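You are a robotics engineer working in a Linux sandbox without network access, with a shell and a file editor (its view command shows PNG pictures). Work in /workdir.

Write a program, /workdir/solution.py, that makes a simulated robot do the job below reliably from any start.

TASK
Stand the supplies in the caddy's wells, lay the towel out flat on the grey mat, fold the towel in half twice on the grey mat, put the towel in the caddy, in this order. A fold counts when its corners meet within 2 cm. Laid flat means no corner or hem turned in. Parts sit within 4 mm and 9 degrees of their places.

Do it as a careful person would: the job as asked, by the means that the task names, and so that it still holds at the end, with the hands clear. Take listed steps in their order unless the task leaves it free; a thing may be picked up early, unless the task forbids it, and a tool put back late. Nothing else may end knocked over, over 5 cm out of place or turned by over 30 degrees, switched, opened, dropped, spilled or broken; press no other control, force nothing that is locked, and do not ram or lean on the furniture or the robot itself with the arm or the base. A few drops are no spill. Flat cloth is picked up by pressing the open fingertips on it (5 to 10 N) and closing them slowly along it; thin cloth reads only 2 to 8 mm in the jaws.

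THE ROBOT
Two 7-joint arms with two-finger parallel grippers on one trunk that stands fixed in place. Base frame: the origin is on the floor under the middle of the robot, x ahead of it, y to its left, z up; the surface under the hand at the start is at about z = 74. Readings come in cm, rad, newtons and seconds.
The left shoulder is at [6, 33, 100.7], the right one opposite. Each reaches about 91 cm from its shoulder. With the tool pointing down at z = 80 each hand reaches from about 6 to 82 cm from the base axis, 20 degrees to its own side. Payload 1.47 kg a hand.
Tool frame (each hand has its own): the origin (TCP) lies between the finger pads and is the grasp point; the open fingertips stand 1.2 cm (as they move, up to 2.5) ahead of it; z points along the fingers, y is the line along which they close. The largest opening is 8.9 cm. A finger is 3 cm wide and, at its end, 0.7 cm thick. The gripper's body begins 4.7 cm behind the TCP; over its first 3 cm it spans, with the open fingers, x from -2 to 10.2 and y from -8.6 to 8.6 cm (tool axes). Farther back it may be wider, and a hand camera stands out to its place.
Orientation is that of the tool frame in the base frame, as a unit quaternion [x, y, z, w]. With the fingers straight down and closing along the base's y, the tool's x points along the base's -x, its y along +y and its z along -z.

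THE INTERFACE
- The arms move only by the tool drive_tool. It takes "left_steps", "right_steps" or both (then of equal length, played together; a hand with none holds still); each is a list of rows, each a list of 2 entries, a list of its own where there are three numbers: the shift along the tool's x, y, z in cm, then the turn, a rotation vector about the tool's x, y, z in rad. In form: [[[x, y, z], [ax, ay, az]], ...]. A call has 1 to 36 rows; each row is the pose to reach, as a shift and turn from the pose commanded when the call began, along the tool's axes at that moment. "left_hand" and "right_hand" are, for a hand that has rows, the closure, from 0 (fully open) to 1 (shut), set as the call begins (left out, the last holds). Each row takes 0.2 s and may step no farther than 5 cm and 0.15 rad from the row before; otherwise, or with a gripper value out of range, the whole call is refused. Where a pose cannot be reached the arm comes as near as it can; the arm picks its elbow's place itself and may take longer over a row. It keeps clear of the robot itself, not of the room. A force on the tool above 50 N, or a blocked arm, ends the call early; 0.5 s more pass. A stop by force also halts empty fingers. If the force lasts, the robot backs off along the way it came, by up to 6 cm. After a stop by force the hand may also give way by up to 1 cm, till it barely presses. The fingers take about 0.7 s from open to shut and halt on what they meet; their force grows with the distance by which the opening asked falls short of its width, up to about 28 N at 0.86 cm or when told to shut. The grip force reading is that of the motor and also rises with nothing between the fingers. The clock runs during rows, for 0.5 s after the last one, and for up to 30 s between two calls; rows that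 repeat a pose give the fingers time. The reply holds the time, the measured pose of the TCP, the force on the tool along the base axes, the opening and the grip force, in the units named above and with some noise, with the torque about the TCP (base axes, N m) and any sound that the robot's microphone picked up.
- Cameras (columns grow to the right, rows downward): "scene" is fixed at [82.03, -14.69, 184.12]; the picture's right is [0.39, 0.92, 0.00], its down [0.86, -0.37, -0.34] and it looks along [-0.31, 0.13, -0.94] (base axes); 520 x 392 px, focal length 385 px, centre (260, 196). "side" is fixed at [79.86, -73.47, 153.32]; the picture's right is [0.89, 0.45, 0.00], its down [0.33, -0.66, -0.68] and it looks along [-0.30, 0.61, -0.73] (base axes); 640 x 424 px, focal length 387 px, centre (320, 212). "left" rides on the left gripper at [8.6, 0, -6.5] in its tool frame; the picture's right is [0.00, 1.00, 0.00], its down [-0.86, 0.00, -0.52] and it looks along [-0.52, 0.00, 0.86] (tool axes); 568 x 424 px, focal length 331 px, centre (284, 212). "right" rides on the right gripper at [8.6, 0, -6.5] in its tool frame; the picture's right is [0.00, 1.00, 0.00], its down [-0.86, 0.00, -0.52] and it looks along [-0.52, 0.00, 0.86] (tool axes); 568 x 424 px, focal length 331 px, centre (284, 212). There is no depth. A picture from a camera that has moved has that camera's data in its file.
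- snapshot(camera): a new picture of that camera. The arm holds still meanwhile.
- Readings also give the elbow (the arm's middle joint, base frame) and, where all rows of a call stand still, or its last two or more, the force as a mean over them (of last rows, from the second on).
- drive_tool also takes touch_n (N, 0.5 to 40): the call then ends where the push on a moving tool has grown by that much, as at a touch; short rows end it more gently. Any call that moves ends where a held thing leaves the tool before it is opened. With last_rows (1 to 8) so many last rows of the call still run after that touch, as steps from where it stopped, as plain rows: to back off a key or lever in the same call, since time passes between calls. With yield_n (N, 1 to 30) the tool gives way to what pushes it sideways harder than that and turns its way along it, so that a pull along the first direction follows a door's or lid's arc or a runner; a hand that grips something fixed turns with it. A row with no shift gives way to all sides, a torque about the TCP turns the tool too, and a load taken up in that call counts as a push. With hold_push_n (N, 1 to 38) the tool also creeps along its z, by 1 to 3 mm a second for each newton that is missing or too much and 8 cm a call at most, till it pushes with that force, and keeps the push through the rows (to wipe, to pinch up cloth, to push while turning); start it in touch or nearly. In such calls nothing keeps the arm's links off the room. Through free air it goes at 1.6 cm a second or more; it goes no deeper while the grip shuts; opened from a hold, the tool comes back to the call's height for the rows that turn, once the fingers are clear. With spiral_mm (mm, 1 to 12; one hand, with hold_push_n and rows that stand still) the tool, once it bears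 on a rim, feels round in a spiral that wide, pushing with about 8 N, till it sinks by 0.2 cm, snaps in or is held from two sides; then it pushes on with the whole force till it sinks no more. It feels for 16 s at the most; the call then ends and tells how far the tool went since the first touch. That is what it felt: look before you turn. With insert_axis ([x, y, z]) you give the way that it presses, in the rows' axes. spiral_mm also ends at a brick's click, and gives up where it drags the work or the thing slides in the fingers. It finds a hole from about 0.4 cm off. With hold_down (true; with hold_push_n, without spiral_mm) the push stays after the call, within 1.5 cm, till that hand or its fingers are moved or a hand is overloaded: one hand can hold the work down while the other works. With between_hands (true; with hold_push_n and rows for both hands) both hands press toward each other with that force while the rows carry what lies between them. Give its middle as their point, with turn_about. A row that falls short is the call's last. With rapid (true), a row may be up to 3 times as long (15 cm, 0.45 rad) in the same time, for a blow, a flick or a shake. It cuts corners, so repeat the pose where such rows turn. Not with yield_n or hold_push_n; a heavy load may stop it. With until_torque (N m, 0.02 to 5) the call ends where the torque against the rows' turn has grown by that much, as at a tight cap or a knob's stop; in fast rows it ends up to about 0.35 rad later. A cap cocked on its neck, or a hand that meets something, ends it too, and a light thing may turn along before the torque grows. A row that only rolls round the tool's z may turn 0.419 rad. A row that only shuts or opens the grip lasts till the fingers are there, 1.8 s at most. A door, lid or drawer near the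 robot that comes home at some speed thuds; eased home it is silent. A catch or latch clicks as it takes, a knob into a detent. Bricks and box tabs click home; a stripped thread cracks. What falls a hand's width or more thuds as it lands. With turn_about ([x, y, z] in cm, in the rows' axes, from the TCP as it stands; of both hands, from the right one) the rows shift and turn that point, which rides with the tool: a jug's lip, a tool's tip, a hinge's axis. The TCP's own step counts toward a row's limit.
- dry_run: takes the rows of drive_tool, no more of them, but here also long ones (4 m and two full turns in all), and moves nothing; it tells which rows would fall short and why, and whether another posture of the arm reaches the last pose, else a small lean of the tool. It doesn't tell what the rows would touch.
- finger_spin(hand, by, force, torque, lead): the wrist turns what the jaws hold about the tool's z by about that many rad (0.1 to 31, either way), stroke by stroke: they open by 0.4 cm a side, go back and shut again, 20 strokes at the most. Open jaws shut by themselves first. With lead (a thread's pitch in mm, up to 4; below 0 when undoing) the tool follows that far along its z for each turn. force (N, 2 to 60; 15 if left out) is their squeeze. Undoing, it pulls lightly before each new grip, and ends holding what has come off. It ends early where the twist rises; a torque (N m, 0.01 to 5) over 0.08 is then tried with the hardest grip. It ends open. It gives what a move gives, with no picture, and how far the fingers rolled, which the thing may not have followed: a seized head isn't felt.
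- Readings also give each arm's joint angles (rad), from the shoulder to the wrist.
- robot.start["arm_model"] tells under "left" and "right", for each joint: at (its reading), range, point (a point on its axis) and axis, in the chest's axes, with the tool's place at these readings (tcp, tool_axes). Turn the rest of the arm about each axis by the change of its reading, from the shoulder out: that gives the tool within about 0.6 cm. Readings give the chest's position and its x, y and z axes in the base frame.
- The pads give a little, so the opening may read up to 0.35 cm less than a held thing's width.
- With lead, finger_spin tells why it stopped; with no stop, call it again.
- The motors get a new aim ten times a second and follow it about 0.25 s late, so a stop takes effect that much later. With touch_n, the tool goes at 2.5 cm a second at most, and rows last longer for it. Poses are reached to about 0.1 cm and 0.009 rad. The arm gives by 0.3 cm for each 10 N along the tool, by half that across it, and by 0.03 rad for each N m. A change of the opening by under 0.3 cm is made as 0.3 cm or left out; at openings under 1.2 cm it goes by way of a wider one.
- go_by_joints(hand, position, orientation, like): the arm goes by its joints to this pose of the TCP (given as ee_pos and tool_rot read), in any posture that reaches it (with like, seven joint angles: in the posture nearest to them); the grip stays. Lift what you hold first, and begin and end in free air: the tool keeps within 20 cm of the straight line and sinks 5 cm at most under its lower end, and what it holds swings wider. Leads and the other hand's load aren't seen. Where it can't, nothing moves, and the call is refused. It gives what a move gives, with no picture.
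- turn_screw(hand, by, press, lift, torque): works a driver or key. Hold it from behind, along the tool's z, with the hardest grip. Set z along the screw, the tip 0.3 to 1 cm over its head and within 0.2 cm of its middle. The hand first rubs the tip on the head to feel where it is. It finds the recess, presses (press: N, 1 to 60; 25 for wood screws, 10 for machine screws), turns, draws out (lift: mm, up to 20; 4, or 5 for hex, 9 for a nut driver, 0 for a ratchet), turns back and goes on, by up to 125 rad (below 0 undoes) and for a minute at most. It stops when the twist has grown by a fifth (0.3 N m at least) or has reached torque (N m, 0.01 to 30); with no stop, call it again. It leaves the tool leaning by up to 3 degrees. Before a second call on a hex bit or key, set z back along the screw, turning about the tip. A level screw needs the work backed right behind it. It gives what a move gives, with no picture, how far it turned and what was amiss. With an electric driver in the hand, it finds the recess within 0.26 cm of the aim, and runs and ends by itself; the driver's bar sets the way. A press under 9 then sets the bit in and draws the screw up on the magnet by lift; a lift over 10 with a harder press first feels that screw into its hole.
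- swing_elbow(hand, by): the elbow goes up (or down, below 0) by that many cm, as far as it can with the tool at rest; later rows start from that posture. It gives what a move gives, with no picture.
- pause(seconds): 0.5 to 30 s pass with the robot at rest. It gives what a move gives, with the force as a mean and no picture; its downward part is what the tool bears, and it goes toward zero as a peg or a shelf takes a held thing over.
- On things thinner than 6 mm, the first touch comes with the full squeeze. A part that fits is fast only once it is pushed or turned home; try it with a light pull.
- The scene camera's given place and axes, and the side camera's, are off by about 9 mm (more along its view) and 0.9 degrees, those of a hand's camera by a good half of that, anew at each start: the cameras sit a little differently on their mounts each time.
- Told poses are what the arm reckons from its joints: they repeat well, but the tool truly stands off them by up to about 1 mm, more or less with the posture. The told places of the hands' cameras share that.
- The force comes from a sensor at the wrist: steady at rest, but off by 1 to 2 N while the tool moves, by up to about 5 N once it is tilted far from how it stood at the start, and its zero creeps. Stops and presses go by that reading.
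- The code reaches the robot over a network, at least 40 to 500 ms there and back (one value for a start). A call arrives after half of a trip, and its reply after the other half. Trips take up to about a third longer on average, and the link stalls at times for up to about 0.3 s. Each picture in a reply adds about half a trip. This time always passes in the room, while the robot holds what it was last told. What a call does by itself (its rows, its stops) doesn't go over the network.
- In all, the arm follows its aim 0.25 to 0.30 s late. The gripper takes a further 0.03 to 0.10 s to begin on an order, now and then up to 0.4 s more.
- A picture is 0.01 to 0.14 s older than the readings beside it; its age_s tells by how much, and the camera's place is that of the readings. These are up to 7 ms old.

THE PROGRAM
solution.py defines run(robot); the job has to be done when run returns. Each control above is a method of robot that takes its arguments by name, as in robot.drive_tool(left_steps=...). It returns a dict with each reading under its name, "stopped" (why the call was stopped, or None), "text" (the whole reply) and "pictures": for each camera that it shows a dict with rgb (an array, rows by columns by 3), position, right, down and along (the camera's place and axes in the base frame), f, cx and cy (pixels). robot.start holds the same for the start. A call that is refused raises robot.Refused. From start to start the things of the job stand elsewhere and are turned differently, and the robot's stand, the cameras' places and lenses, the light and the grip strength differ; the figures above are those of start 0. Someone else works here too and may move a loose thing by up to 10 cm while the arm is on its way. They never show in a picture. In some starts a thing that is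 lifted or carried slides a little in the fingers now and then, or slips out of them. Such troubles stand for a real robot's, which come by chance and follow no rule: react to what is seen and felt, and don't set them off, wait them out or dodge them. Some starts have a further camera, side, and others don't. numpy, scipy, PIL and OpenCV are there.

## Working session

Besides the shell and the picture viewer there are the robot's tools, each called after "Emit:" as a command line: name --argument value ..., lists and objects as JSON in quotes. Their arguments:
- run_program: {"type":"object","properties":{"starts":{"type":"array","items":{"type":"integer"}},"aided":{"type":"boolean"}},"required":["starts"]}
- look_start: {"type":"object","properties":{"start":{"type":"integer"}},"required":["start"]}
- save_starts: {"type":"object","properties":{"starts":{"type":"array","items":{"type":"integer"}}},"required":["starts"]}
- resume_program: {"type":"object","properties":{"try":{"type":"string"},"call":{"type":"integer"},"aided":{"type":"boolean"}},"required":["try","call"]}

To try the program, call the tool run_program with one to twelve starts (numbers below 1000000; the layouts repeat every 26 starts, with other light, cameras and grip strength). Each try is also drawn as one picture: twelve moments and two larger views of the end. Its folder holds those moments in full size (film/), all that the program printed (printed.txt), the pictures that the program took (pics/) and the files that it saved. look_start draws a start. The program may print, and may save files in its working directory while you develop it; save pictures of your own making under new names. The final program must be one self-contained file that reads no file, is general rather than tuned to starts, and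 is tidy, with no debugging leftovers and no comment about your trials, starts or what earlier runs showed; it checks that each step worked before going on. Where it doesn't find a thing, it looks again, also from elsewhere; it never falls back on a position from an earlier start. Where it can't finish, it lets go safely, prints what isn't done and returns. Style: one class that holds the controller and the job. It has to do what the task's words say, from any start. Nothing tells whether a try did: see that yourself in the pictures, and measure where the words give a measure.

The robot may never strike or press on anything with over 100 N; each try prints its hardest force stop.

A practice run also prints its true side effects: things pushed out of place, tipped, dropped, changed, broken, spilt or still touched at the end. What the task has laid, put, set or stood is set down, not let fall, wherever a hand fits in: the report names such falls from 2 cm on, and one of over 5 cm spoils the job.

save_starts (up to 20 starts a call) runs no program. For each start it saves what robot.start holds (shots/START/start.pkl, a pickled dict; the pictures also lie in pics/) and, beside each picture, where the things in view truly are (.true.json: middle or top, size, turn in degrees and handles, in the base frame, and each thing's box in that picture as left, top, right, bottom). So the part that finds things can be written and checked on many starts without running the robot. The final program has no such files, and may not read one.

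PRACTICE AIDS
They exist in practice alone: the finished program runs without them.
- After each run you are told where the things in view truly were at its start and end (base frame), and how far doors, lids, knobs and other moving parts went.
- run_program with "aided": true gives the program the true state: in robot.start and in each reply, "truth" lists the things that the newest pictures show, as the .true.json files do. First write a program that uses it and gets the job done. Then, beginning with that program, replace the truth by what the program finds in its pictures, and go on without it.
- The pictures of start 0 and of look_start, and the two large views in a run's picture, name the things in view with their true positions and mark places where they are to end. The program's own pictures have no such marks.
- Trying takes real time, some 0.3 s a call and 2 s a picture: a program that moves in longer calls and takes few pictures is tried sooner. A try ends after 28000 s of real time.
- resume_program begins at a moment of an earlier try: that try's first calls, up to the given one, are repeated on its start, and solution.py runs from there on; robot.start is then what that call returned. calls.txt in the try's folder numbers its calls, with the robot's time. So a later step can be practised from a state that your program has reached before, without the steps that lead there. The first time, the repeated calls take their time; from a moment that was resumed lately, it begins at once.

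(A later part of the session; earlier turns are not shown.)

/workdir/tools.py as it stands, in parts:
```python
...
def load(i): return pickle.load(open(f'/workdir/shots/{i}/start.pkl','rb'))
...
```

```bash
cd /workdir && cat src/d_supplies.py; cat dev/hooks.py dev/run_spread.py dev/off.py; cat sh2.py
```

```text
    # ---------------------------------------------------------------- getting to know the table

    def prepare(self):
        for hand in HANDS:
            self.park(hand)
            shots = [self.robot.start["pictures"][hand]]
            for twist in (0, 1.3, -2.6):
                self.go(hand, self.pose(hand) + [0, 0, 0, twist, 0, 0], opening=WIDE)
                shots.append(self.robot.snapshot(camera=hand)["pictures"][hand])
            self.set_mount(hand, shots)
            self.go(hand, self.pose(hand) + [0, 0, 0, 1.3, 0, 0])

    def search(self, thing, enough):
        """Finds the caddy or the mat: from the scene camera, else along the table; then from near."""
        for y in (None, 15, -15, 45, -45):
            xy = np.array([48, y or 0])
            if y is not None:
                self.use(self.nearer(xy))
            pic = self.picture("scene") if y is None else self.look(self.nearer(xy), xy, 55, lean=0.3)
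            guess = self.locate(thing, [pic], xy, 90)
            if guess.score > enough / 2 and 25 < guess.place[0] < 75:
                hand = self.nearer(guess.place)
                self.use(hand)
                pics = [self.look(hand, guess.place, 22 + thing.radius, twist) for twist in (-1.3, 1.3)]
                found = max((self.fit(thing, pics, guess.place, spin(k * np.pi / 2) @ guess.turn, 2.0)
                             for k in range(4)), key=lambda found: found.score)
                if found.score > enough:
                    return found
        return None

    def find_caddy(self):
        self.caddy = self.search(CADDY, 0.36)
        if self.caddy is None:
            raise RuntimeError("the caddy was not found")
        self.parked.discard("right")

    def in_caddy(self, x, y, z=0.0):
        return self.caddy.place + self.caddy.turn @ [x, y, z]

    def floor(self, xy):
        inside = abs((xy - self.caddy.place[:2]) @ self.caddy.turn[:2, :2]) < [12.5, 13.75]
        return CADDY_FLOOR * inside.all(-1)

    # ---------------------------------------------------------------- the supplies

    def well(self, name):
        thing = SUPPLIES[name]
        return Record(place=self.in_caddy(thing.well, WELLS_Y, CADDY_FLOOR + thing.middle),
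                      turn=self.caddy.turn @ spin(np.pi / 2))

    def is_seated(self, name, found):
        return norm(found.place - self.well(name).place) < 0.6 and found.turn[2, 2] > 0.97

    def is_in_bin(self, found):
        return norm(found.place[:2] - self.in_caddy(0, BIN_Y)[:2]) < 5

    def list_supplies(self):
        """Looks over the table beside and beyond the wells for supplies that stand there."""
        pics = []
        for x, y, twist in ((-4, 18, 0.4), (14, 20, -0.5), (28, 12, 0.4)):
            xy = self.in_caddy(x, y)
            self.use(self.nearer(xy))
            pics.append(self.look(self.nearer(xy), xy, 44, twist, 0.15))
        for name, thing in SUPPLIES.items():
            found = self.locate(thing, pics, self.in_caddy(14, 12), 35, floor=self.floor)
            if found.score > 0.15:
                self.places[name] = found

    def rest_fit(self, thing, pics, near, radius):
        """The best fit among all the ways in which a thing can rest on the table."""
        return max((self.locate(thing, pics, near, radius, rest, self.floor) for rest in RESTS),
                   key=lambda found: found.score)

    def examine(self, name, xy):
        """Looks at a supply from three sides to tell how it stands or lies."""
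        thing, hand = SUPPLIES[name], self.nearer(xy)
        self.use(hand)
        distance = 26 if self.floor(xy[:2]) else 40
        pics = [self.look(hand, xy, distance, twist) for twist in (-2.0, 0, 2.0)]
        if norm(xy[:2] - self.caddy.place[:2]) < 15:
            self.follow_caddy(pics)
        found = self.rest_fit(thing, pics, xy, 6)
        middle = thing.parts[0][2].mean(0)
        turns = Rotation.random(4000, self.random).as_matrix()
        places = found.place + found.turn @ middle - turns @ middle + self.random.normal([0, 0, 0.7], 0.9, (4000, 3))
        propped = self.fit(thing, pics, places, turns, 0.7, ANY_WAY)
        free = ANY_WAY if propped.score > found.score + 0.12 else ON_TABLE
        found = propped if free is ANY_WAY else found
        if abs(found.turn[2, 2]) < 0.9 or free is ANY_WAY:
            other = found.turn @ turn([np.pi, 0, 0])
            flipped = self.fit(thing, pics, found.place + (found.turn - other) @ middle, other, 0.3, free)
            found = max(found, flipped, key=lambda found: found.score)
        return found

    def hunt(self, name):
        """Finds a supply that is not where it was last seen, wherever and however it lies."""
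        last = self.places.pop(name, self.well(name)).place
        spots = sorted((self.in_caddy(x, y) for x in (0, 25, 42) for y in (-32, -5, 22)), key=lambda xy: norm(xy - last))
        doubts = []
        for xy in [last, *spots]:
            self.use(self.nearer(xy))
            guess = self.rest_fit(SUPPLIES[name], [self.look(self.nearer(xy), xy, 46, lean=0.3)], xy, 30)
            if guess.score > 0.3 and all(norm(guess.place - seen.place) > 4 for seen in doubts):
                doubts.append(self.examine(name, guess.place))
                if doubts[-1].score > 0.6:
                    break
        found = max(doubts, key=lambda found: found.score, default=None)
        if found is None or found.score < 0.35:
            raise RuntimeError(f"the {name} was not found")
        self.places[name] = found

    def clutter(self, name):
        """Points on the caddy and on the other supplies, which the hand has to miss."""
        xs, ys = np.arange(-12.5, 13), np.linspace(-13.75, 6.85, 21)
        points = np.vstack([box(xs, ys[[0, -1]], (3,)), box(xs[[0, -1]], ys, (3,)), box(xs, (8.5, 12), (2,))])
        points = [self.caddy.place + points @ self.caddy.turn.T]
        for other, found in self.places.items():
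            if other != name:
                hull = SUPPLIES[other].hull
                hull = np.vstack([hull, (hull[:, None] + hull).reshape(-1, 3)[::1 + len(hull) // 4] / 2])
                points.append(found.place + hull @ found.turn.T)
        return np.vstack(points)

    def strain(self, hand, pose, opening, clutter):
        """How awkward a pose is: near clutter or the table, leaning, twisted or hard to reach."""
        axes = attitude(pose[3], pose[4:])
        x, y, z = ((clutter - pose[:3]) @ axes).T
        y = abs(y) - opening / 2
        fingers = np.max([abs(x) - 1.6, -y, 0.9 * (y - 0.8 + 0.48 * z), z], 0)
        body = np.max([-3.5 - x, x - 10.5, y - 4.5, z + 7], 0)
        camera = pose[:3] + axes @ [10.2, 0, -7.2]
        gap = min(np.minimum(fingers, body).min(), camera[2] - 1.5)
        outward = ((camera - self.caddy.place) @ self.caddy.turn[:, :2] - [45, 28]).max()
        twist = abs(pose[3] - self.bearing(hand, pose) - np.pi)
        span, lean = self.span(hand, pose[:3], pose[4:]), norm(pose[4:])
        return (3 * max(0.7 - gap, 0) + 0.15 * max(outward, 0) + lean + 20 * max(lean - 1.1, 0)
                + 0.15 * twist + 5 * max(twist - 2.3, 0) + max(span - SPAN, 0) + 0.3 * max(24 - span, 0))

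    def grips(self, name, found):
        """Ways to take a supply: the closing line's yaw, the width, and the tilt seen along it."""
        thing, axis = SUPPLIES[name], found.turn[:, 2]
        if thing.sides > 4 and abs(axis[2]) < 0.985:
            lines = [(angle(axis), thing.size[0])]
        elif thing.sides > 4:
            lines = [(k * np.pi / 6, thing.size[0]) for k in range(6)]
        else:
            level = abs(found.turn[2, :2]).min() + 0.15
            lines = [(angle(found.turn[:, k]) + np.pi / 2, thing.size[k]) for k in (0, 1) if abs(found.turn[2, k]) < level]
        return [(yaw + half, width, np.arctan2(axis[:2] @ heading(yaw + half), axis[2]))
                for yaw, width in lines for half in (0, np.pi)]

    def goals(self, name, found, yaw, tilt):
        """Where a supply so gripped may go next: (price, place, the hand's yaw, its new tilt).

        One that stands goes to its well. One that has fallen is laid in the bin, where a
        leaning hand has room to take it and stand it up.
        """
        thing, square = SUPPLIES[name], angle(self.caddy.turn[:, 0]) + np.pi / 2
        if found.turn[2, 2] > 0.985:
            first = square + (yaw - angle(found.turn[:, 0]) if thing.sides <= 4 else 0)
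            return [(0, None, first + k * 2 * np.pi / thing.sides, 0) for k in range(thing.sides)]
        side = np.sign(tilt)
        return [*[(0, self.in_caddy(0, BIN_Y - 2), square + k * np.pi / 6, 0) for k in range(12)],
                (4, self.in_caddy(0, BIN_Y), square + (np.pi if side > 0 else 0), side * np.pi / 2),
                (8, self.in_caddy(0, BIN_Y), square, side * np.pi)]

    def plan(self, name, found):
        """The easiest pair of a grip on a supply and a place to put it."""
        thing, clutter, plans = SUPPLIES[name], self.clutter(name), []
        stands = found.turn[2, 2] > 0.985
        foot = found.place[2] + (thing.hull @ found.turn[2]).min()
        for hand in HANDS:
            for yaw, width, tilt in self.grips(name, found):
                yaw = self.easy(hand, found.place, yaw)
                ahead = -heading(yaw)
                outward = ahead * np.sign(ahead @ heading(self.bearing(hand, found.place)))
                for lean in (0, 1.05) if self.is_in_bin(found) and not stands else (0,):
                    grip = self.reach(hand, spot(found.place, foot + 3.5, yaw, ahead * lean), outward)
                    axes = attitude(yaw, grip[4:])
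                    grip[:3] = found.place + axes[:, 2] * 0.6
                    grip[2] = max(grip[2], foot + (thing.grip if stands else 0.3) + 1.5 * abs(axes[2, 0]))
                    cost = (self.strain(hand, grip, width + 2, clutter) + 0.7 * (hand in self.parked)
                            + 0.8 * (width > thing.size[1]))
                    for price, xy, new_yaw, new_tilt in self.goals(name, found, yaw, tilt):
                        plan = Record(hand=hand, grip=grip, width=width, xy=xy, lean=grip[4:] @ ahead - tilt + new_tilt,
                                      yaw=new_yaw - angle(self.caddy.turn[:, 0]),
                                      place=axes.T @ (found.place - grip[:3]), turn=axes.T @ found.turn)
                        plan.cost = cost + price + self.strain(hand, self.put_pose(name, plan), width + 1, clutter)
                        plans.append(plan)
        return min(plans, key=lambda plan: plan.cost)

    def put_pose(self, name, plan):
        """The hand's pose at which the thing it holds rests at its goal."""
        xy = self.well(name).place if plan.xy is None else plan.xy
        yaw = self.easy(plan.hand, xy, plan.yaw + angle(self.caddy.turn[:, 0]))
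        lean = -heading(yaw) * plan.lean
        axes = attitude(yaw, lean)
        z = CADDY_FLOOR - (SUPPLIES[name].hull @ (axes @ plan.turn)[2]).min()
        return np.r_[np.r_[xy[:2], z] - axes @ plan.place, yaw, lean]

    def pick(self, name):
        """Takes a supply where it was last seen; gives the plan it was taken by, or None."""
        thing, found = SUPPLIES[name], self.places[name]
        plan = self.plan(name, found)
        hand, top = plan.hand, found.place[2] + (thing.hull @ found.turn[2]).max()
        self.use(hand)
        twist = plan.grip[3] - self.bearing(hand, plan.grip) - np.pi
        pics = [self.look(hand, found.place, 25, twist - np.copysign(0.9, twist))]
        seen = self.fit(thing, pics, found.place, found.turn, 0.8)
        if seen.score < 0.3:
            return None
        plan = self.plan(name, seen)
        if plan.hand != hand:
            hand = plan.hand
            self.use(hand)
        hover = plan.grip + UP * (top + 1.3 + 1.5 * np.sin(norm(plan.grip[4:])) - plan.grip[2])
        if not self.travel(hand, hover, opening=plan.width + 2):
            return None
        pics.append(self.picture(hand))
        found = self.places[name] = self.fit(thing, pics, seen.place, seen.turn, 0.3)
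        if self.match(thing, pics[1:], found.place[None], found.turn[None], 0.3)[0] < 0.25:
            return None
        twist = wrap(angle((found.turn @ seen.turn.T)[:, 0])) if thing.sides <= 4 or found.turn[2, 2] < 0.985 else 0
        grip = spot(plan.grip[:2] + (found.place - seen.place)[:2], plan.grip[2], plan.grip[3] + twist,
                    spin(twist)[:2, :2] @ plan.grip[4:])
        self.go(hand, grip + UP * (hover[2] - grip[2]), grip, step=1.0, settle=1, touch_n=4)
        short = self.pose(hand)[2] - grip[2]
        if short > 1:
            return None
        plan.place -= self.axes(hand)[2] * short
        self.hold([hand], 2, plan.width - 0.3)
        self.hold([hand], 2, 0)
        return plan if self.holds(plan) else None

    def holds(self, plan):
        return abs(self.opening(plan.hand) - plan.width) < 0.45

    def follow_caddy(self, pics):
        """Keeps track of the caddy, which slides at a light push."""
        found = self.fit(CADDY, pics, self.caddy.place, self.caddy.turn, 0.5, anchor=0.03)
        anew = self.locate(CADDY, pics, self.caddy.place, 25) if found.score < 0.2 else found
        self.caddy = anew if anew.score > found.score + 0.15 else found

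    def bring(self, name, plan, height, pics):
        """Brings the held supply that high over its goal, and looks where the caddy is."""
        hand, put = plan.hand, self.put_pose(name, plan)
        there = self.travel(hand, put + UP * height, put[2] + height, step=3.5)
        self.places[name].place[:2] = self.pose(hand)[:2]
        if not there or not self.holds(plan):
            return False
        pics.append(self.picture(hand))
        self.follow_caddy(pics)
        return True

    def put(self, name, plan):
        """Sets the held supply down at its goal; tells whether it came to rest there."""
        hand, pics = plan.hand, []
        if not all(self.bring(name, plan, height, pics) for height in (CARRY, 4.5)):
            return False
        put, down = self.put_pose(name, plan), (-self.axes(hand)[2]).tolist()
        self.go(hand, *[put + UP * 3.5] * 3, put - UP * 0.7, step=0.35, touch_n=2.5)
        touch = self.pose(hand)[2]
        if plan.xy is None and touch > put[2] + 0.3:
            feel = dict(spiral_mm=4) if touch > put[2] + RIM - 0.4 else {}
            self.hold([hand], 3, hold_push_n=6, insert_axis=down, **feel)
            if self.pose(hand)[2] > max(put[2] + RIM, touch - 0.8) - 0.4:
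                plan.xy = self.in_caddy(0, BIN_Y)
                return self.put(name, plan)
        self.hold([hand], 2, plan.width + 1)
        self.go(hand, self.pose(hand) + UP * 3, self.pose(hand) + UP * 8, step=2.5)
        return True

    def looks_seated(self, name, hand):
        self.rise(hand, 18, opening=WIDE, settle=2)
        pic = self.picture(hand)
        self.follow_caddy([pic])
        well = self.well(name)
        found = self.fit(SUPPLIES[name], [pic], well.place, well.turn, 0.2, np.eye(6)[:2])
        return found.score > 0.45 and self.is_seated(name, found)

    def stand_supply(self, name):
        for _ in range(14):
            if name not in self.places:
                self.hunt(name)
            if self.is_seated(name, self.places[name]):
                return
            plan = self.pick(name)
            if plan and self.put(name, plan) and plan.xy is None and self.looks_seated(name, plan.hand):
                self.places[name] = self.well(name)
                return
            self.let_go()
            self.hunt(name)
        raise RuntimeError(f"the {name} does not stand in its well")

    def stand_supplies(self):
        self.find_caddy()
        self.list_supplies()
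        for name in SUPPLIES:
            self.stand_supply(name)

    def let_go(self):
        """Sets down what a hand may still hold, opens it and lifts it clear."""
        for hand in HANDS:
            if hand not in self.parked:
                if self.now[hand + "_grip_force"] > 5 and self.opening(hand) > 0.14:
                    self.go(hand, self.pose(hand) * (1 - UP) + UP, step=1.0, touch_n=3)
                self.hold([hand], 2, min(self.opening(hand) + 2, WIDE))
                self.rise(hand, 14, step=3)



import pickle, time, traceback
np.set_printoptions(precision=2, suppress=True, linewidth=220)
_log = open('log.txt', 'w', buffering=1)
def log(*a): print(*a, file=_log)
def _short(v):
    if isinstance(v, Record):
        if hasattr(v, 'rgb'): return 'pic'
        return '{' + ' '.join(f'{k}={_short(x)}' for k, x in vars(v).items() if k not in ('parts', 'hull')) + '}'
    if isinstance(v, np.ndarray):
        if v.shape == (3, 3): return f'(yaw{np.degrees(angle(v[:,0])):.0f} z{v[:,2]})'
        return str(v) if v.size < 13 else f'array{v.shape}'
    if isinstance(v, (list, tuple)): return '[' + ','.join(_short(x) for x in v[:5]) + ']'
    if isinstance(v, float): return f'{v:.2f}'
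    return str(v)[:40]
class Dev(Job):
    def __init__(s, robot):
        s.truth = {}; s.n = 0; s.t0 = time.time(); s.depth = 0; s.notes = []
        super().__init__(robot); s.note(robot.start)
        snap = robot.snapshot
        class R:
            Refused = robot.Refused; start = robot.start
            def __getattr__(_, k): return getattr(robot, k)
            def snapshot(_, camera):
                rep = snap(camera=camera); s.note(rep)
                tag = '/'.join([f.name for f in traceback.extract_stack() if f.name not in ('picture', 'look', 'snapshot', 'w', '<listcomp>', '<genexpr>')][-2:])
                pic = dict(rep['pictures'][camera]); pic['rgb'] = cv2.imencode('.png', pic['rgb'])[1]
                pickle.dump(dict(pic=pic, cam=camera, truth=s.truth, tag=tag, mounts=s.mounts, read={k: v for k, v in s.now.items() if k not in ('pictures', 'truth')}), open(f'snap{s.n:03d}_{camera}.pkl', 'wb'))
                log(' ' * s.depth, 'SNAP', s.n, camera, tag, f'wall={time.time()-s.t0:.0f}', s.tow() if s.mat is not None else ''); s.n += 1
                return rep
        s.robot = R()
    def tow(s):
        t = s.truth.get('towel')
        return '' if not t else f"{(np.array(t['own_corners'])-np.r_[s.mat.place[:2],74]).ravel().round(1)} {t['lies_open']}"
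    def note(s, rep):
        for t in rep.get('truth', []) or []: s.truth[t['name']] = t
    def drive(s, steps, opening=None, **kw):
        ok = super().drive(steps, opening, **kw); s.note(s.now)
        for h in steps: log(' ' * s.depth, f'drive {h[0]} n={len(steps[h])} t={s.now["t"]:.0f} o={_short(opening)}>{s.opening(h)}', s.pose(h), 'F', np.array(s.now[h + '_ft_force']), 'q', np.array(s.now[h + '_joint angles']).round(1), *kw, (s.now['stopped'] or '')[:110])
        if s.now['stopped'] and 'limit' in s.now['stopped']: s.notes.append('FORCE')
        return ok
    def move(s, ways, *a, **kw):
        ok = super().move(ways, *a, **kw)
        if not ok and not s.now['stopped']: log('SHORT', {h: w[-1] for h, w in ways.items()}, s.now['text'][-400:].replace('\n', '|')); s.notes.append('short')
        return ok
def trace(*names):
    for name in names:
        def wrapit(f, name):
            def w(s, *a, **kw):
                log(' ' * s.depth + '>' + name, *[_short(x) for x in a if not (isinstance(x, Record) and hasattr(x, 'parts'))]); s.depth += 1
                try: r = f(s, *a, **kw)
                finally: s.depth -= 1
                t = s.truth.get(a[0]) if a and isinstance(a[0], str) else None
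                log(' ' * s.depth + '<' + name, _short(r), *(['TRUE', t['centre'], t['yaw'], t['tilt']] if t else []))
                return r
            return w
        if hasattr(Dev, name): setattr(Dev, name, wrapit(getattr(Dev, name), name))
trace('find_diagonal','find_long_hem','lay','measure','spot_corner','pinch','take_corner','stretch','drop_towel','spread','fold_once','fold_again','stow','set_mount', 'search', 'locate', 'fit', 'examine', 'hunt', 'plan', 'pick', 'put', 'looks_seated', 'stand_supply', 'go_by_joints', 'let_go')

def quick(j):
    """calibrate, find caddy and mat"""
    j.prepare(); j.find_caddy(); j.find_mat(); log('BED',j.bed)
def side_snap(j):
    j.robot.snapshot(camera='side' if 'side' in j.robot.start['pictures'] else 'scene')
def run(robot):
    j=Dev(robot); quick(j); out=[]
    def lay(toward):
        ok=Dev.lay(j,toward); out.append(('T' if toward else 'A')+('' if ok else '!')); return ok
    def stretch(pair,most):
        w=Dev.stretch(j,pair,most); out.append(f'w{w:.0f}')
        if most<45: side_snap(j)
        return w
    def measure(p):
        s=Dev.measure(j,p); out.append(f"{j.truth['towel']['lies_open']}/{s.area/12:.0f}"); return s
    j.lay,j.stretch,j.measure=lay,stretch,measure
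    pts=j.survey(j.in_caddy(28,-5))
    for k in range(4):
        sh=j.measure(pts)
        if j.now['t']>380: break
        if j.has_near_hem(sh) and not j.is_flat(sh): ok=j.take_edge(sh.corners[:2]) and j.lay(True)
        else: ok=j.find_diagonal(pts) and j.find_long_hem() and j.lay(False)
        if not ok: out.append('drop'); j.drop_towel()
        pts=j.survey(j.on_mat(*j.bed))
    else: j.measure(pts)
    print(j.notes,*out)
import sys; sys.path.insert(0,'/workdir')
from tools import *
import glob,time
np.set_printoptions(precision=2,suppress=True,linewidth=200)
exec(''.join(open(f).read() for f in sorted(glob.glob('/workdir/src/*.py'))))
def job(run,st):
    S=snaps(f'{run}_start{st}'); J=Job(Record(start=load(st%26))); J.mounts=S[-1]['mounts']
    for p in S:
        h=p['cam']
        if h in HANDS: p['P']=J.hand_picture(h,p['pic'],np.array(p['read'][h+'_ee_pos'])-TABLE,Rotation.from_quat(p['read'][h+'_tool_rot']).as_matrix(),p['read'][h+'_opening'])
    T=S[-1]['truth']
    if 'caddy' in T:
        J.caddy=Record(place=np.r_[np.array(T['caddy']['top'][:2])+[0,3.4],0],turn=spin(np.radians(T['caddy']['yaw']-90)))
        J.mat=Record(place=np.r_[T['grey mat']['top'][:2],0],turn=np.eye(3))
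    return J,S,T
def pix(P,X): return Job.pixels(P,np.asarray(X,float)-P.position)
def draw(P,X,im=None,col=(255,0,0),r=1):
    im=(P.rgb.clip(0,1.1)*230).astype(np.uint8).copy() if im is None else im
    X=np.atleast_2d(X); X=np.c_[X,np.zeros(len(X))] if X.shape[1]==2 else X
    for u in pix(P,X): cv2.circle(im,tuple(int(np.clip(v,-999,1999)) for v in u),r,col,-1 if r<3 else 1)
    return im
import sys
from tools import *
# usage: sh2.py RUN start:i,j,k start:i,j  [scale] [cols]
run=sys.argv[1]; ims=[]; lab=[]; rest=[a for a in sys.argv[2:] if ':' not in a]
for a in sys.argv[2:]:
    if ':' in a:
        st,idx=a.split(':'); S=snaps(f'{run}_start{st}')
        for t in idx.split(','):
            if t.lstrip('-').isdigit(): P=[(int(t)%len(S))]
            elif '..' in t: P=range(int(t.split('..')[0]),min(len(S),int(t.split('..')[1])+1))
            else:
                P=[i for i,p in enumerate(S) if t.split('#')[0] in p['tag']]
                if '#' in t: P=P[int(t.split('#')[1]):][:1]
            for i in P:
                im=marked(S[i]); ims.append(im[:,20:588] if im.shape[1]==640 else im); lab.append(f'{st}/{i}')
sheet(ims,int(rest[1]) if len(rest)>1 else 4,'v/a.png',float(rest[0]) if rest else .6,lab)
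```

```bash
cd /workdir && cat dev/base5.py; ls runs; ls runs/017* | head -30
```

```text
import numpy as np, cv2, time, pickle
from scipy.spatial.transform import Rotation as Rot
np.set_printoptions(precision=2,suppress=True,linewidth=200)
TABLE=74.; TIP=2.45; WIDE=8.9
DOWN=np.diag([-1.,1.,-1.])
SH={'left':np.array([6,33,100.7]),'right':np.array([6,-33,100.7])}
def U(a): return np.array([np.cos(a),np.sin(a)])
def ang(v): return np.arctan2(v[1],v[0])
def norm(v): return np.linalg.norm(v,axis=-1)
def unit(v): return v/norm(v)
def wrap(a,per=2*np.pi): return (a+per/2)%per-per/2
def att(yaw,lean=(0,0)):
    return Rot.from_rotvec([lean[1],-lean[0],0]).as_matrix()@Rot.from_euler('z',yaw).as_matrix()@DOWN
def W(xy,h,yaw,lean=(0,0)): return np.r_[xy[:2],TABLE+h,yaw,lean]
_log=open('log.txt','w',buffering=1)
def log(*a): print(*a,file=_log)
def perp(v): return np.array([-v[1],v[0]])
class B:
    def __init__(s,robot):
        s.r=robot; s.now={}; s.n=0; s.truth={}; s.take(robot.start); s.t0=time.time()
    def take(s,rep):
        s.now.update(rep)
        for t in rep.get('truth',[]) or []: s.truth[t['name']]=t
        return rep
    def tcp(s,h): return np.array(s.now[h+'_ee_pos'],float)
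    def rot(s,h): return Rot.from_quat(s.now[h+'_tool_rot']).as_matrix()
    def force(s,h): return np.array(s.now[h+'_ft_force'])
    def psi(s,h,p): return ang(np.array(p[:2])-SH[h][:2])
    def pose(s,h):
        R=s.rot(h); z=R[:,2]; lean=U(ang(z))*np.arccos(np.clip(-z[2],-1,1))
        Y=R.T@att(0,lean); y=np.arctan2(Y[1,0],Y[0,0]); q=s.now[h+'_joint angles'][6]
        near=s.psi(h,s.tcp(h))+np.pi+(q if h=='left' else -q)
        return np.r_[s.tcp(h)+TIP*z,near+wrap(y-near),lean]
    def reach(s,h,w,u=None):
        leans=w[4:]+np.outer(np.linspace(0,1.5,151),U(s.psi(h,w)) if u is None else u); a=np.maximum(norm(leans),1e-6)
        z=np.c_[leans*(np.sin(a)/a)[:,None],-np.cos(a)]
        d=w[:3]-(24.7+TIP)*z-SH[h]; al=(d*z).sum(1)
        span=np.hypot(al,norm(d-al[:,None]*z)-7.6)+2*a
        k=np.argmin(np.maximum(span,63.))
        return np.r_[w[:4],leans[k]]
    def yaw(s,h,p,y,per=np.pi):
        c=s.psi(h,p)+np.pi
        return c+wrap(y-c,per)
    def move(s,ways,step=4.5,turn=.135,opening=None,**kw):
        H=list(ways); a=np.array([s.pose(h) for h in H]); poses=[]
        for goal in zip(*ways.values()):
            b=np.array(goal); n=int(norm(b-a).max()/2)+4
            line=np.array([a]+[[s.reach(h,w) for h,w in zip(H,a+(b-a)*k/n)] for k in range(1,n+1)])
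            d=np.diff(line,axis=0); cost=np.maximum(norm(d[...,:3])/step,(norm(d[...,3:])+.4*np.abs(d[...,3])*norm(line[1:,:,4:]).clip(0,1))/turn).max(1)
            c=np.r_[0,np.cumsum(cost+1e-6)]; t=np.linspace(0,c[-1],int(np.ceil(c[-1]))+1)[1:]
            poses+=list(np.stack([np.interp(t,c,col) for col in line.reshape(n+1,-1).T],1).reshape(len(t),-1,6)); a=line[-1]
        while poses:
            part,poses=poses[:36],poses[36:]; k={}
            for i,h in enumerate(H):
                p0,R0=s.tcp(h),s.rot(h); Rs=[att(q[i,3],q[i,4:]) for q in part]
                k[h+'_steps']=[[(R0.T@(q[i,:3]-TIP*R[:,2]-p0)).tolist(),Rot.from_matrix(R0.T@R).as_rotvec().tolist()] for q,R in zip(part,Rs)]
                if opening is not None: k[h+'_hand']=1-opening/WIDE
            rep=s.take(s.r.drive_tool(**k,**kw))
            e=np.array([s.pose(h) for h in H])-part[-1]
            for i,h in enumerate(H): log(f'move {h} n={len(part)} t={rep["t"]:.1f}',s.pose(h),'err',e[i,:4],'F',s.force(h),'open',rep[h+'_opening'],np.array(rep[h+'_joint angles']),rep['stopped'] or '')
            if rep['stopped'] or (norm(e[:,:3]).max()>1.5 and not kw): log('SHORT',rep['text'][:300].replace('\n',' | ')); return False
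        return True
    def go(s,h,*way,**kw): return s.move({h:way},**kw)
    def hold(s,H,n,opening=None,**kw):
        H=[H] if isinstance(H,str) else H; a={}
        for h in H:
            a[h+'_steps']=[[[0,0,0],[0,0,0]]]*n
            if opening is not None: a[h+'_hand']=1-opening/WIDE
        rep=s.take(s.r.drive_tool(**a,**kw))
        for h in H: log(f'hold {h} o={opening} t={rep["t"]:.1f}',s.pose(h)[:3],'F',s.force(h),'open',rep[h+'_opening'],rep['stopped'] or '')
        return rep
    def up(s,h,H,**kw):
        p=s.pose(h); p[2]=max(p[2],TABLE+H); return s.go(h,p,**kw)
    def park(s,h,joints=False):
        sg=1 if h=='left' else -1; p=np.array([32,sg*42,110.]); psi=s.psi(h,p)
        if joints:
            s.take(s.r.go_by_joints(hand=h,position=p.tolist(),orientation=Rot.from_matrix(att(psi+np.pi)).as_quat().tolist(),like=[-sg*psi,-.5,0,2.2,0,1.3,0]))
            log('park',h,s.pose(h),np.array(s.now[h+'_joint angles']))
        else:
            q=s.pose(h); q[2]=max(q[2],TABLE+16); s.go(h,q,W(p,33,psi+np.pi))
    def snap(s,c,tag=''):
        if c not in s.r.start['pictures']: return
        rep=s.take(s.r.snapshot(camera=c)); p=rep['pictures'][c]
        pickle.dump(dict(pic=p,truth=s.truth,tag=tag,read={k:v for k,v in s.now.items() if k not in('pictures','truth')}),open(f'snap{s.n:03d}_{c}.pkl','wb'))
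        log('SNAP',s.n,c,tag,f'wall={time.time()-s.t0:.0f}',{k:v for k,v in s.truth.get('towel',{}).items() if k in('own_corners','lies_open','top_z')}); s.n+=1
        return p
    def corners(s): return np.array(s.truth['towel']['own_corners'])
    def look(s,h,c,tag='',H=42):
        psi=s.psi(h,c); yaw=psi+np.pi
        for a in np.arange(.45,1.4,.05):
            R=att(yaw,U(psi)*a); ray=R@np.array([-.43,0,.91])
            w=np.r_[np.r_[c,TABLE]+ray/ray[2]*H-R@[8.6,0,-6.5-TIP],yaw,U(psi)*a]
            if np.allclose(s.reach(h,w),w): break
        q=s.pose(h); q[2]=max(q[2],TABLE+10)
        s.go(h,q,w,opening=WIDE)
        return s.snap(h,tag)
    def outline(s,pic):
        im=cv2.GaussianBlur(pic['rgb'].astype(np.float32),(0,0),1); S=im.sum(2)+20
        m=(((im[...,2]-im[...,0])/S>.13)&(im[...,2]>1.2*im[...,1])).astype(np.uint8)
        m=cv2.morphologyEx(m,cv2.MORPH_CLOSE,np.ones((5,5),np.uint8))
        c=max(cv2.findContours(m,cv2.RETR_EXTERNAL,cv2.CHAIN_APPROX_NONE)[0],key=cv2.contourArea)[:,0].astype(float)
        r=pic['along']+np.outer((c[:,0]-pic['cx'])/pic['f'],pic['right'])+np.outer((c[:,1]-pic['cy'])/pic['f'],pic['down'])
        return (pic['position']+r*((74.4-pic['position'][2])/r[:,2])[:,None])[:,:2]
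    def pinch(s,h,c,d,inset=1.,o=4.,tilt=.1,push=7):
        g=c+d*inset; yaw=s.yaw(h,g,ang(d)+np.pi/2); u=perp(d)*np.sign(perp(d)@U(s.psi(h,g)))
        w=s.reach(h,W(g,2,yaw,d*tilt),u)
        if norm(w[4:])>.8: w=s.reach(h,W(g,2,yaw,d*tilt))
        R=att(yaw,w[4:]); low=1.5*abs(R[2,0])+(o/2+.7)*abs(R[2,1]); g=g+u*min(1.5,4*abs(R[2,0]))*.7
        at=lambda z: np.r_[np.r_[g,TABLE+low+.3]+R[:,2]/R[2,2]*z,w[3:]]
        q=s.pose(h); q[2]=max(q[2],TABLE+8)
        if norm(q[:2]-g)<4: q=at(3)
        s.go(h,q,*([at(8)] if q[2]>TABLE+7 else []),at(2.5),at(1.),at(.5),opening=o)
        s.hold(h,5,hold_push_n=push)
        s.hold(h,2,opening=0,hold_push_n=push)
        s.go(h,at(2.)+np.r_[d*.5,0,0,0,0],step=2); got=s.now[h+'_opening']
        C=s.corners(); k=np.argmin(norm(C-s.pose(h)[:3])); r=C[k]-s.pose(h)[:3]
        log('PINCH',h,'k',k,'open',got,'rel',np.array([r[:2]@d,r[:2]@perp(d),r[2]]),'lean',norm(w[4:]).round(2))
        return got>.14
    def seize(s,h,c,d,first={}):
        for kw in (first,dict(inset=1.6,o=5),dict(inset=2.2,tilt=0)):
            if s.pinch(h,c,d,**kw): return True
        return False
    def corner(s,h,c,b):
        if norm(s.reach(h,W(c,2,0))[4:])<.05: return s.seize(h,c,b)
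        u=U(s.psi(h,c)); d,e=sorted([U(ang(b)+np.pi/4),U(ang(b)-np.pi/4)],key=lambda v:abs(v@u))
        return s.seize(h,c+e*1.6,d)
    def release(s,H,o=3.):
        H=[H] if isinstance(H,str) else H
        s.hold(H,2,opening=o)
        s.move({h:[s.pose(h)+np.r_[-att(0,s.pose(h)[4:])[:,2]*3,0,0,0],s.pose(h)+[0,0,10,0,0,0]] for h in H},step=3)
    def snapc(s,c,r=1.2):
        C=s.corners()[:,:2]; k=np.argmin(norm(C-c)); log('SEEN',c,'k',k,'off',C[k]-c)
        return C[k] if norm(C[k]-c)<r else c
    def taut(s,at,w0,w1):
        for w in np.arange(w0,w1+.1,1.2):
            s.move({h:[p,p] for h,p in at(w).items()},step=2)
            u=unit(s.pose('right')[:3]-s.pose('left')[:3]); T=(s.force('left')-s.force('right'))@u/2
            log('TAUT',w.round(1),T.round(2))
            if w==w0: T0=min(T,.8)
            if T-T0>1.2: break
        return w
    def gap(s): return norm(s.pose('left')[:2]-s.pose('right')[:2])
    def setup(s):
        s.m=m=np.array(s.truth['grey mat']['top'][:2]); s.cad=np.array(s.truth['caddy']['top'][:2])
        s.M,s.O,s.sg=('right','left',1) if s.m[1]<0 else ('left','right',-1)
        dy=abs(m[1]+s.sg*19-SH[s.O][1]); s.xf=np.clip(6+np.sqrt(80**2-dy**2),m[0]+6.5,m[0]+15); s.ye=m[1]+s.sg*(19.5 if s.xf>m[0]+7 else 21.3)-.5
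    def spread(s,pts):
        m,M,O,sg=s.m,s.M,s.O,s.sg
        N=m+[-18,15*sg]; d=U(-sg*np.pi/4); n=U(sg*np.pi/4); mid=pts.mean(0)
        c=s.snapc(pts[np.argmax(norm(pts-mid)+.5*(pts-mid)@unit(m-mid))],3)
        if not s.corner(M,c,unit(mid-c)): return
        y=s.pose(M)[3]; y2=s.yaw(M,m,ang(d)+np.pi/2); aim=N.copy()
        s.go(M,W(c,10,y),W(m+[8,-2],32,y),W(m+[-6,0],54,y2),step=3.5)
        for _ in range(3):
            s.go(M,W(aim-d*6,54,y2),W(aim-d*6,50,y2),W(aim+d*22,24,y2),W(N+d*48,4,y2),step=3.5)
            pts=s.outline(s.look(O,N+d*4,'tube',28)); F=s.pose(M)[:2]
            c=s.snapc(pts[np.argmax(norm(pts-F))]); log('LENGTH',norm(c-F),c-N,norm(c-SH[O][:2]))
            if norm(c-SH[O][:2])<81: break
            aim+=np.clip(N-c,-8,8); s.park(O); s.go(M,W(N+d*25,28,y2),W(N+d*5,54,y2),step=3.5)
        if not s.corner(O,c,unit(F-c)): s.release(M); s.park(O); return
        yo,ym=s.pose(O)[3],s.pose(M)[3]; mid=N+d*24; w=s.gap()
        at=lambda w,off=22,h=30:{O:W(mid+n*off-d*24,h,yo),M:W(mid+n*off+d*(w-24),h,ym)}
        s.move({h:[p,q] for (h,p),q in zip(at(w-2,0,14).items(),at(w-2).values())},step=3.5)
        w=s.taut(at,w-1,50)-1
        legs=[at(w,22,25),at(w,12,13),at(w,-1,3),at(w,-3,1.5)]
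        s.move({h:[l[h] for l in legs] for h in (O,M)},step=3)
        s.release(M)
        pts=s.outline(s.look(M,mid+n*8,'triangle'))
        A=s.pose(O)[:2]; far=pts[(pts-A)@n>10]
        c=s.snapc(far[np.argmax((far-A)@unit(n+.6*d))]); log('EDGE',norm(c-A))
        if not s.corner(M,c,unit(unit(A-c)+unit(A+d*49-c))): s.release(O); s.park(O); return
        s.lay(False)
    def lay(s,toward,iron=0):
        m,M,O,sg,xf,ye=s.m,s.M,s.O,s.sg,s.xf,s.ye
        yo,ym=s.pose(O)[3],s.pose(M)[3]; w=s.gap(); xn=xf-30
        if toward: yo,ym=[y+wrap(np.pi/2-y,np.pi) for y in (yo,ym)]
        at=lambda w,x=xn+(18 if toward else 6),h=36:{O:W([x,ye],h,yo),M:W([x,ye-sg*w],h,ym)}
        s.move({O:[W(s.pose(O),12,s.pose(O)[3]),at(w-3)[O]],M:[W(s.pose(M),12,s.pose(M)[3]),at(w-3)[M]]},step=3.5)
        w=s.taut(at,w-2,40.5)-.7; log('HELD',w)
        if toward: legs=[at(w,xf+1,33),at(w,xf+1,28),at(w,xf-12,15),at(w,xn+6,3),at(w,xn+2.7,1.2)]
        else:
            if w<32: at0=at; at=lambda w,x,h: at0(w,x,h*1.3)
            legs=[at(w,xn-1,33),at(w,xn-1,28),at(w,xn+12,15),at(w,xf-5,4)]
        s.move({h:[l[h] for l in legs] for h in (O,M)},step=3)
        if iron:
            s.hold((O,M),2,opening=3.5); ways={}
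            for h in (O,M):
                p=s.pose(h); p[2]=TABLE+iron+1.5*np.sin(norm(p[4:])); ways[h]=[p,p-[5,0,0,0,0,0],p+[-5,0,10,0,0,0]]
            s.move(ways,step=2)
        else: s.release((O,M))
        s.park(O)
    def quad(s,pts):
        q=[s.snapc(pts[np.argmax(pts@[a,b*s.sg])]) for a in (-1,1) for b in (1,-1)]
        return np.array(q[:2]),np.array(q[2:])
    def take_edge(s,near,far,first={}):
        e=unit(near[1]-near[0]); d=perp(e)*np.sign(perp(e)[0])
        return all([s.seize(h,near[i]+e*1.6*(1-2*i),d,first) for i,h in enumerate((s.O,s.M))])
    def survey(s,tag): return s.outline(s.look(s.M,np.array([s.xf-15,s.m[1]]),tag,45))
    def arc(s,a,b,hgt,y,end):
        return [W(a+(b-a)*t,z,y) for t,z in ((.1,.55*hgt),(.3,.95*hgt),(.5,hgt),(.7,.9*hgt),(.9,.55*hgt),(1,end))]
    def fold1(s,pts,hgt,inset,o,short):
        near,far=s.quad(pts); H=(s.O,s.M)
        s.take_edge(near,far,dict(inset=inset,o=o))
        A=[s.pose(h) for h in H]; e=unit(far[1]-far[0]); d=perp(e)*np.sign(perp(e)[0])
        ways=lambda: {h:s.arc(A[i][:2],far[i]+e*1.6*(1-2*i)-d*short,hgt,A[i][3],2+1.2*norm(s.reach(h,W(far[i],2,0))[4:])) for i,h in enumerate(H)}
        s.move({h:w[:4] for h,w in ways().items()},step=2.5)
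        for i,h in enumerate(H):
            s.snap(h,'mid'); C=s.corners()[:,:2]; c=C[np.argmin(norm(C-far[i]))]; log('MOVED',c-far[i]); far[i]=c
        s.move({h:w[4:] for h,w in ways().items()},step=2.5); E=np.array([s.pose(h)[:2] for h in H])
        s.release(H); s.park(s.O)
        pts=s.outline(s.look(s.M,np.array([s.xf-8,s.m[1]]),'fold1',42))
        C=s.corners(); out=[]
        for i in (0,1):
            k=s.top[i]; j=s.low[i]; out.append(np.r_[C[k]-C[j],(C[k,:2]-E[i])@d,(C[j,:2]-far[i])@d])
        log('FOLD1',*out); print('f1',(hgt,inset,o,short),*[x.round(1) for x in out]); return pts
    def fold2(s,pts,hgt,inset,o,short):
        h=s.M; (cx,cy),(a,b),th=cv2.minAreaRect(pts.astype(np.float32)); u=U(np.radians(th)+(0 if a>b else np.pi/2)); u*=np.sign(u[1]*s.sg); L=max(a,b); c=np.array([cx,cy])
        log('STRIP',c,a,b); C0=s.corners()
        s.pinch(h,c-u*L/2,u,inset,o); A=s.pose(h); got=s.now[h+'_opening']; E=c+u*(L/2-short)
        w=s.arc(A[:2],E,hgt,A[3],2.5); s.go(h,*w[:4],step=2.5); s.snap(h,'mid2')
        mv=(s.corners()-C0)[[s.top[0],s.low[0]],:2].mean(0); log('MOVED',mv); E=E+mv
        s.go(h,*s.arc(A[:2],E,hgt,A[3],2.5)[4:],step=2.5)
        s.release(h); pts=s.outline(s.look(h,c+u*10,'fold2',35)); C=s.corners()
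        print('f2',(hgt,inset,o,short),got,(C[s.top[1]]-C[s.top[0]]).round(1),(C[s.low[1]]-C[s.low[0]]).round(1)); return pts,u
    def stow(s,pts,u,inset,o,push):
        h=s.M; a=pts@u; b=pts@perp(u); c=u*a.max()+perp(u)*(b.max()+b.min())/2
        s.pinch(h,c,-u,inset,o,push=push); A=s.pose(h); got=s.now[h+'_opening']
        # the body lies towards -u now and towards +x in the caddy
        y=A[3]+wrap(0-ang(-u)); cad=s.cad
        if abs(y-s.psi(h,cad)-np.pi)>2.5: y=A[3]+wrap(np.pi-ang(-u)); f=-1
        else: f=1
        X=np.array([f,0.])
        s.go(h,W(A[:2]-u*8,12,A[3]),W(A[:2]-u*14,26,A[3]),W(cad+X*11,26,y),step=3); s.snap('side','hang')
        s.go(h,W(cad+X*11,19,y),W(cad+X*2,10,y),W(cad-X*(10-inset-o/2),3.5,y),step=2.5); s.snap('side','in')
        s.release(h); s.look(h,cad,'stowed',32); C=s.corners()
        print('stow',(inset,o,push),got,f,(C-np.r_[cad,74]).round(1).ravel())
003_start0
004_start0
005_start0
005_start12
005_start4
005_start9
006_start0
006_start12
006_start14
006_start20
006_start22
006_start3
006_start4
006_start9
007_start3
008_start3
009_start0
009_start12
009_start14
009_start20
009_start22
009_start3
009_start4
009_start9
010_start0
010_start10
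010_start11
010_start3
010_start7
010_start9
011_start0
011_start1
011_start14
011_start17
011_start20
011_start25
011_start3
011_start4
011_start5
011_start6
011_start7
011_start9
012_start0
012_start1
012_start14
012_start17
012_start20
012_start25
012_start3
012_start4
012_start5
012_start6
012_start7
012_start9
013_start0
013_start13
013_start14
013_start17
013_start19
013_start2
013_start22
013_start23
013_start25
013_start6
014_start0
014_start12
014_start13
014_start17
014_start2
014_start20
014_start23
014_start24
014_start25
014_start4
014_start6
014_start9
015_start0
015_start13
015_start17
015_start19
015_start2
015_start22
015_start24
015_start25
015_start5
015_start6
016_start0
016_start13
016_start17
016_start20
016_start25
016_start5
017_start0
017_start13
017_start2
017_start25
017_start4
017_start7
runs/017_start0:
calls.txt
film
film.png
log.txt
pics
printed.txt
snap000_left.pkl
snap001_left.pkl
snap002_left.pkl
snap003_right.pkl
snap004_right.pkl
snap005_right.pkl
snap006_scene.pkl
snap007_left.pkl
snap008_left.pkl
snap009_scene.pkl
snap010_right.pkl
snap011_right.pkl
snap012_left.pkl
snap013_right.pkl
snap014_right.pkl
snap015_right.pkl
snap016_left.pkl
snap017_right.pkl
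snap018_right.pkl
snap019_side.pkl
snap020_right.pkl
snap021_left.pkl
snap022_right.pkl
```

```bash
cd /workdir && cat tools.py; for s in 0 13 2 25 4 7; do echo == $s; cat runs/017_start$s/printed.txt | head -3; grep -E "<measure|BED" runs/017_start$s/log.txt | tr '\n' ' ' | sed 's/<measure/\n/g' | cut -c1-400; echo; done
```

```text
import pickle, json, glob, numpy as np, cv2
def load(i): return pickle.load(open(f'/workdir/shots/{i}/start.pkl','rb'))
def truth(i):
    d={}
    for f in sorted(glob.glob(f'/workdir/shots/{i}/pics/*.true.json')):
        for t in json.load(open(f))['things']: d[t['name']]=t
    return d
def sheet(ims,cols,name,scale=1,labels=None):
    h=max(i.shape[0] for i in ims); w=max(i.shape[1] for i in ims)
    rows=(len(ims)+cols-1)//cols
    out=np.zeros((rows*h,cols*w,3),np.uint8)
    for k,i in enumerate(ims):
        if i.ndim==2: i=np.dstack([i]*3)
        i=np.ascontiguousarray(i.astype(np.uint8))
        if labels is not None: cv2.putText(i,str(labels[k]),(4,18),0,0.6,(255,255,0),2)
        out[k//cols*h:k//cols*h+i.shape[0],k%cols*w:k%cols*w+i.shape[1]]=i
    if scale!=1: out=cv2.resize(out,None,fx=scale,fy=scale,interpolation=cv2.INTER_AREA if scale<1 else cv2.INTER_CUBIC)
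    cv2.imwrite(name,out[...,::-1])
def proj(pic,X):
    d=np.asarray(X,float)-pic['position']; z=d@pic['along']
    return np.stack([pic['cx']+pic['f']*(d@pic['right'])/z,pic['cy']+pic['f']*(d@pic['down'])/z],-1)
def snaps(run):
    S=[pickle.load(open(f,'rb')) for f in sorted(glob.glob(f'/workdir/runs/{run}/snap*.pkl'))]
    for p in S:
        if p['pic']['rgb'].ndim<3: p['pic']['rgb']=cv2.imdecode(p['pic']['rgb'],1)
    return S
def marked(p):
    im=p['pic']['rgb'].copy()
    t=p['truth'].get('towel') if p.get('truth') else None
    if t:
        for k,u in enumerate(proj(p['pic'],t['own_corners'])):
            u=tuple(int(np.clip(x,-999,999)) for x in u); cv2.circle(im,u,4,(255,0,0),1); cv2.putText(im,str(k),(u[0]+5,u[1]-5),0,.6,(255,255,0),2)
    cv2.putText(im,str(p.get('tag','')),(5,im.shape[0]-8),0,.7,(255,255,0),2)
    return im
== 0
[] 0.23/23 w45 w36 A 0.93/96 w36 T 0.99/104 w37 T 1.0/104 w37 T 1.0/104
BED [0. 0.] 
 {corners=[[65.95 19.74] 
 {corners=[[ 37.72  -2.85] 
 {corners=[[ 34.88  -2.28] 
 {corners=[[ 34.31  -3.87] 
 {corners=[[ 33.56  -4.05] 

== 13
[] 0.23/23 w50 w36 A 0.87/91 w46 w37 A 0.91/93 w37 T 0.92/96 drop 0.4/40
BED [0. 0.] 
 {corners=[[63.68 36.32] 
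 {corners=[[34.32  1.71] 
 {corners=[[36.99 -4.37] 
 {corners=[[37.14 -2.8 ] 
 {corners=[[32.71  3.04] 

== 2
[] 0.22/22 w44 w34 A 0.83/87 w49 w36 A 0.93/96 w49 w40 A! drop 0.31/33
BED [0. 0.] 
 {corners=[[72.04 28.8 ] 
 {corners=[[ 44.31   4.17] 
 {corners=[[ 41.21   4.54] 
 {corners=[[ 42.31 -27.91] 

== 25
['short'] 0.23/23 w38 drop 0.73/76 w40 T 0.8/82 w40 T 0.82/84 w40 T 0.95/98
BED [-8.5  1.4] 
 {corners=[[ 67.53 -14.49] 
 {corners=[[ 30.87 -45.87] 
 {corners=[[ 31.64 -37.52] 
 {corners=[[ 31.22 -38.34] 
 {corners=[[ 30.12 -39.71] 

== 4
[] 0.22/23 w46 w38 A 0.76/80 w37 T 0.86/89 w37 T 0.87/91 w36 T 0.86/90
BED [-6.  0.] 
 {corners=[[ 62.75  -0.04] 
 {corners=[[ 30.93 -25.23] 
 {corners=[[ 24.9  -25.22] 
 {corners=[[ 25.16 -25.18] 
 {corners=[[ 24.92 -25.3 ] 

== 7
[] 0.24/24 drop 0.24/24 drop 0.24/24 w48 w36 A 0.44/44 w50 w34 A 0.52/53
BED [0. 0.] 
 {corners=[[57.85 15.96] 
 {corners=[[58.03 15.97] 
 {corners=[[57.99 15.94] 
 {corners=[[ 57.6   -4.5 ] 
 {corners=[[ 58.09  -2.27] 
```

```bash
cd /workdir && python3 - <<'E'
import pickle,glob
f=sorted(glob.glob('runs/017_start0/snap*.pkl'))[-1]
p=pickle.load(open(f,'rb'))
import json
for k,v in p['truth'].items():
    if k in('towel','grey mat','caddy'): print(k,json.dumps(v))
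E
```

```text
towel {"name": "towel", "centre": [50.4, -21.8, 74.3], "corners": [[33.1, -4.0, 74.3], [35.6, -42.7, 74.4], [67.2, -40.6, 74.9], [64.5, -1.0, 74.3]], "top_z": 74.9, "own_corners": [[35.6, -42.7, 74.4], [67.2, -40.6, 74.9], [64.5, -1.0, 74.3], [33.1, -4.0, 74.3]], "lies_open": 1.0}
grey mat {"name": "grey mat", "top": [49.0, -24.2, 74.0], "size": [44.0, 49.0], "yaw": 90.0}
caddy {"name": "caddy", "top": [39.5, 10.4, 74.4], "size": [20.0, 24.4], "yaw": 90.0}
```

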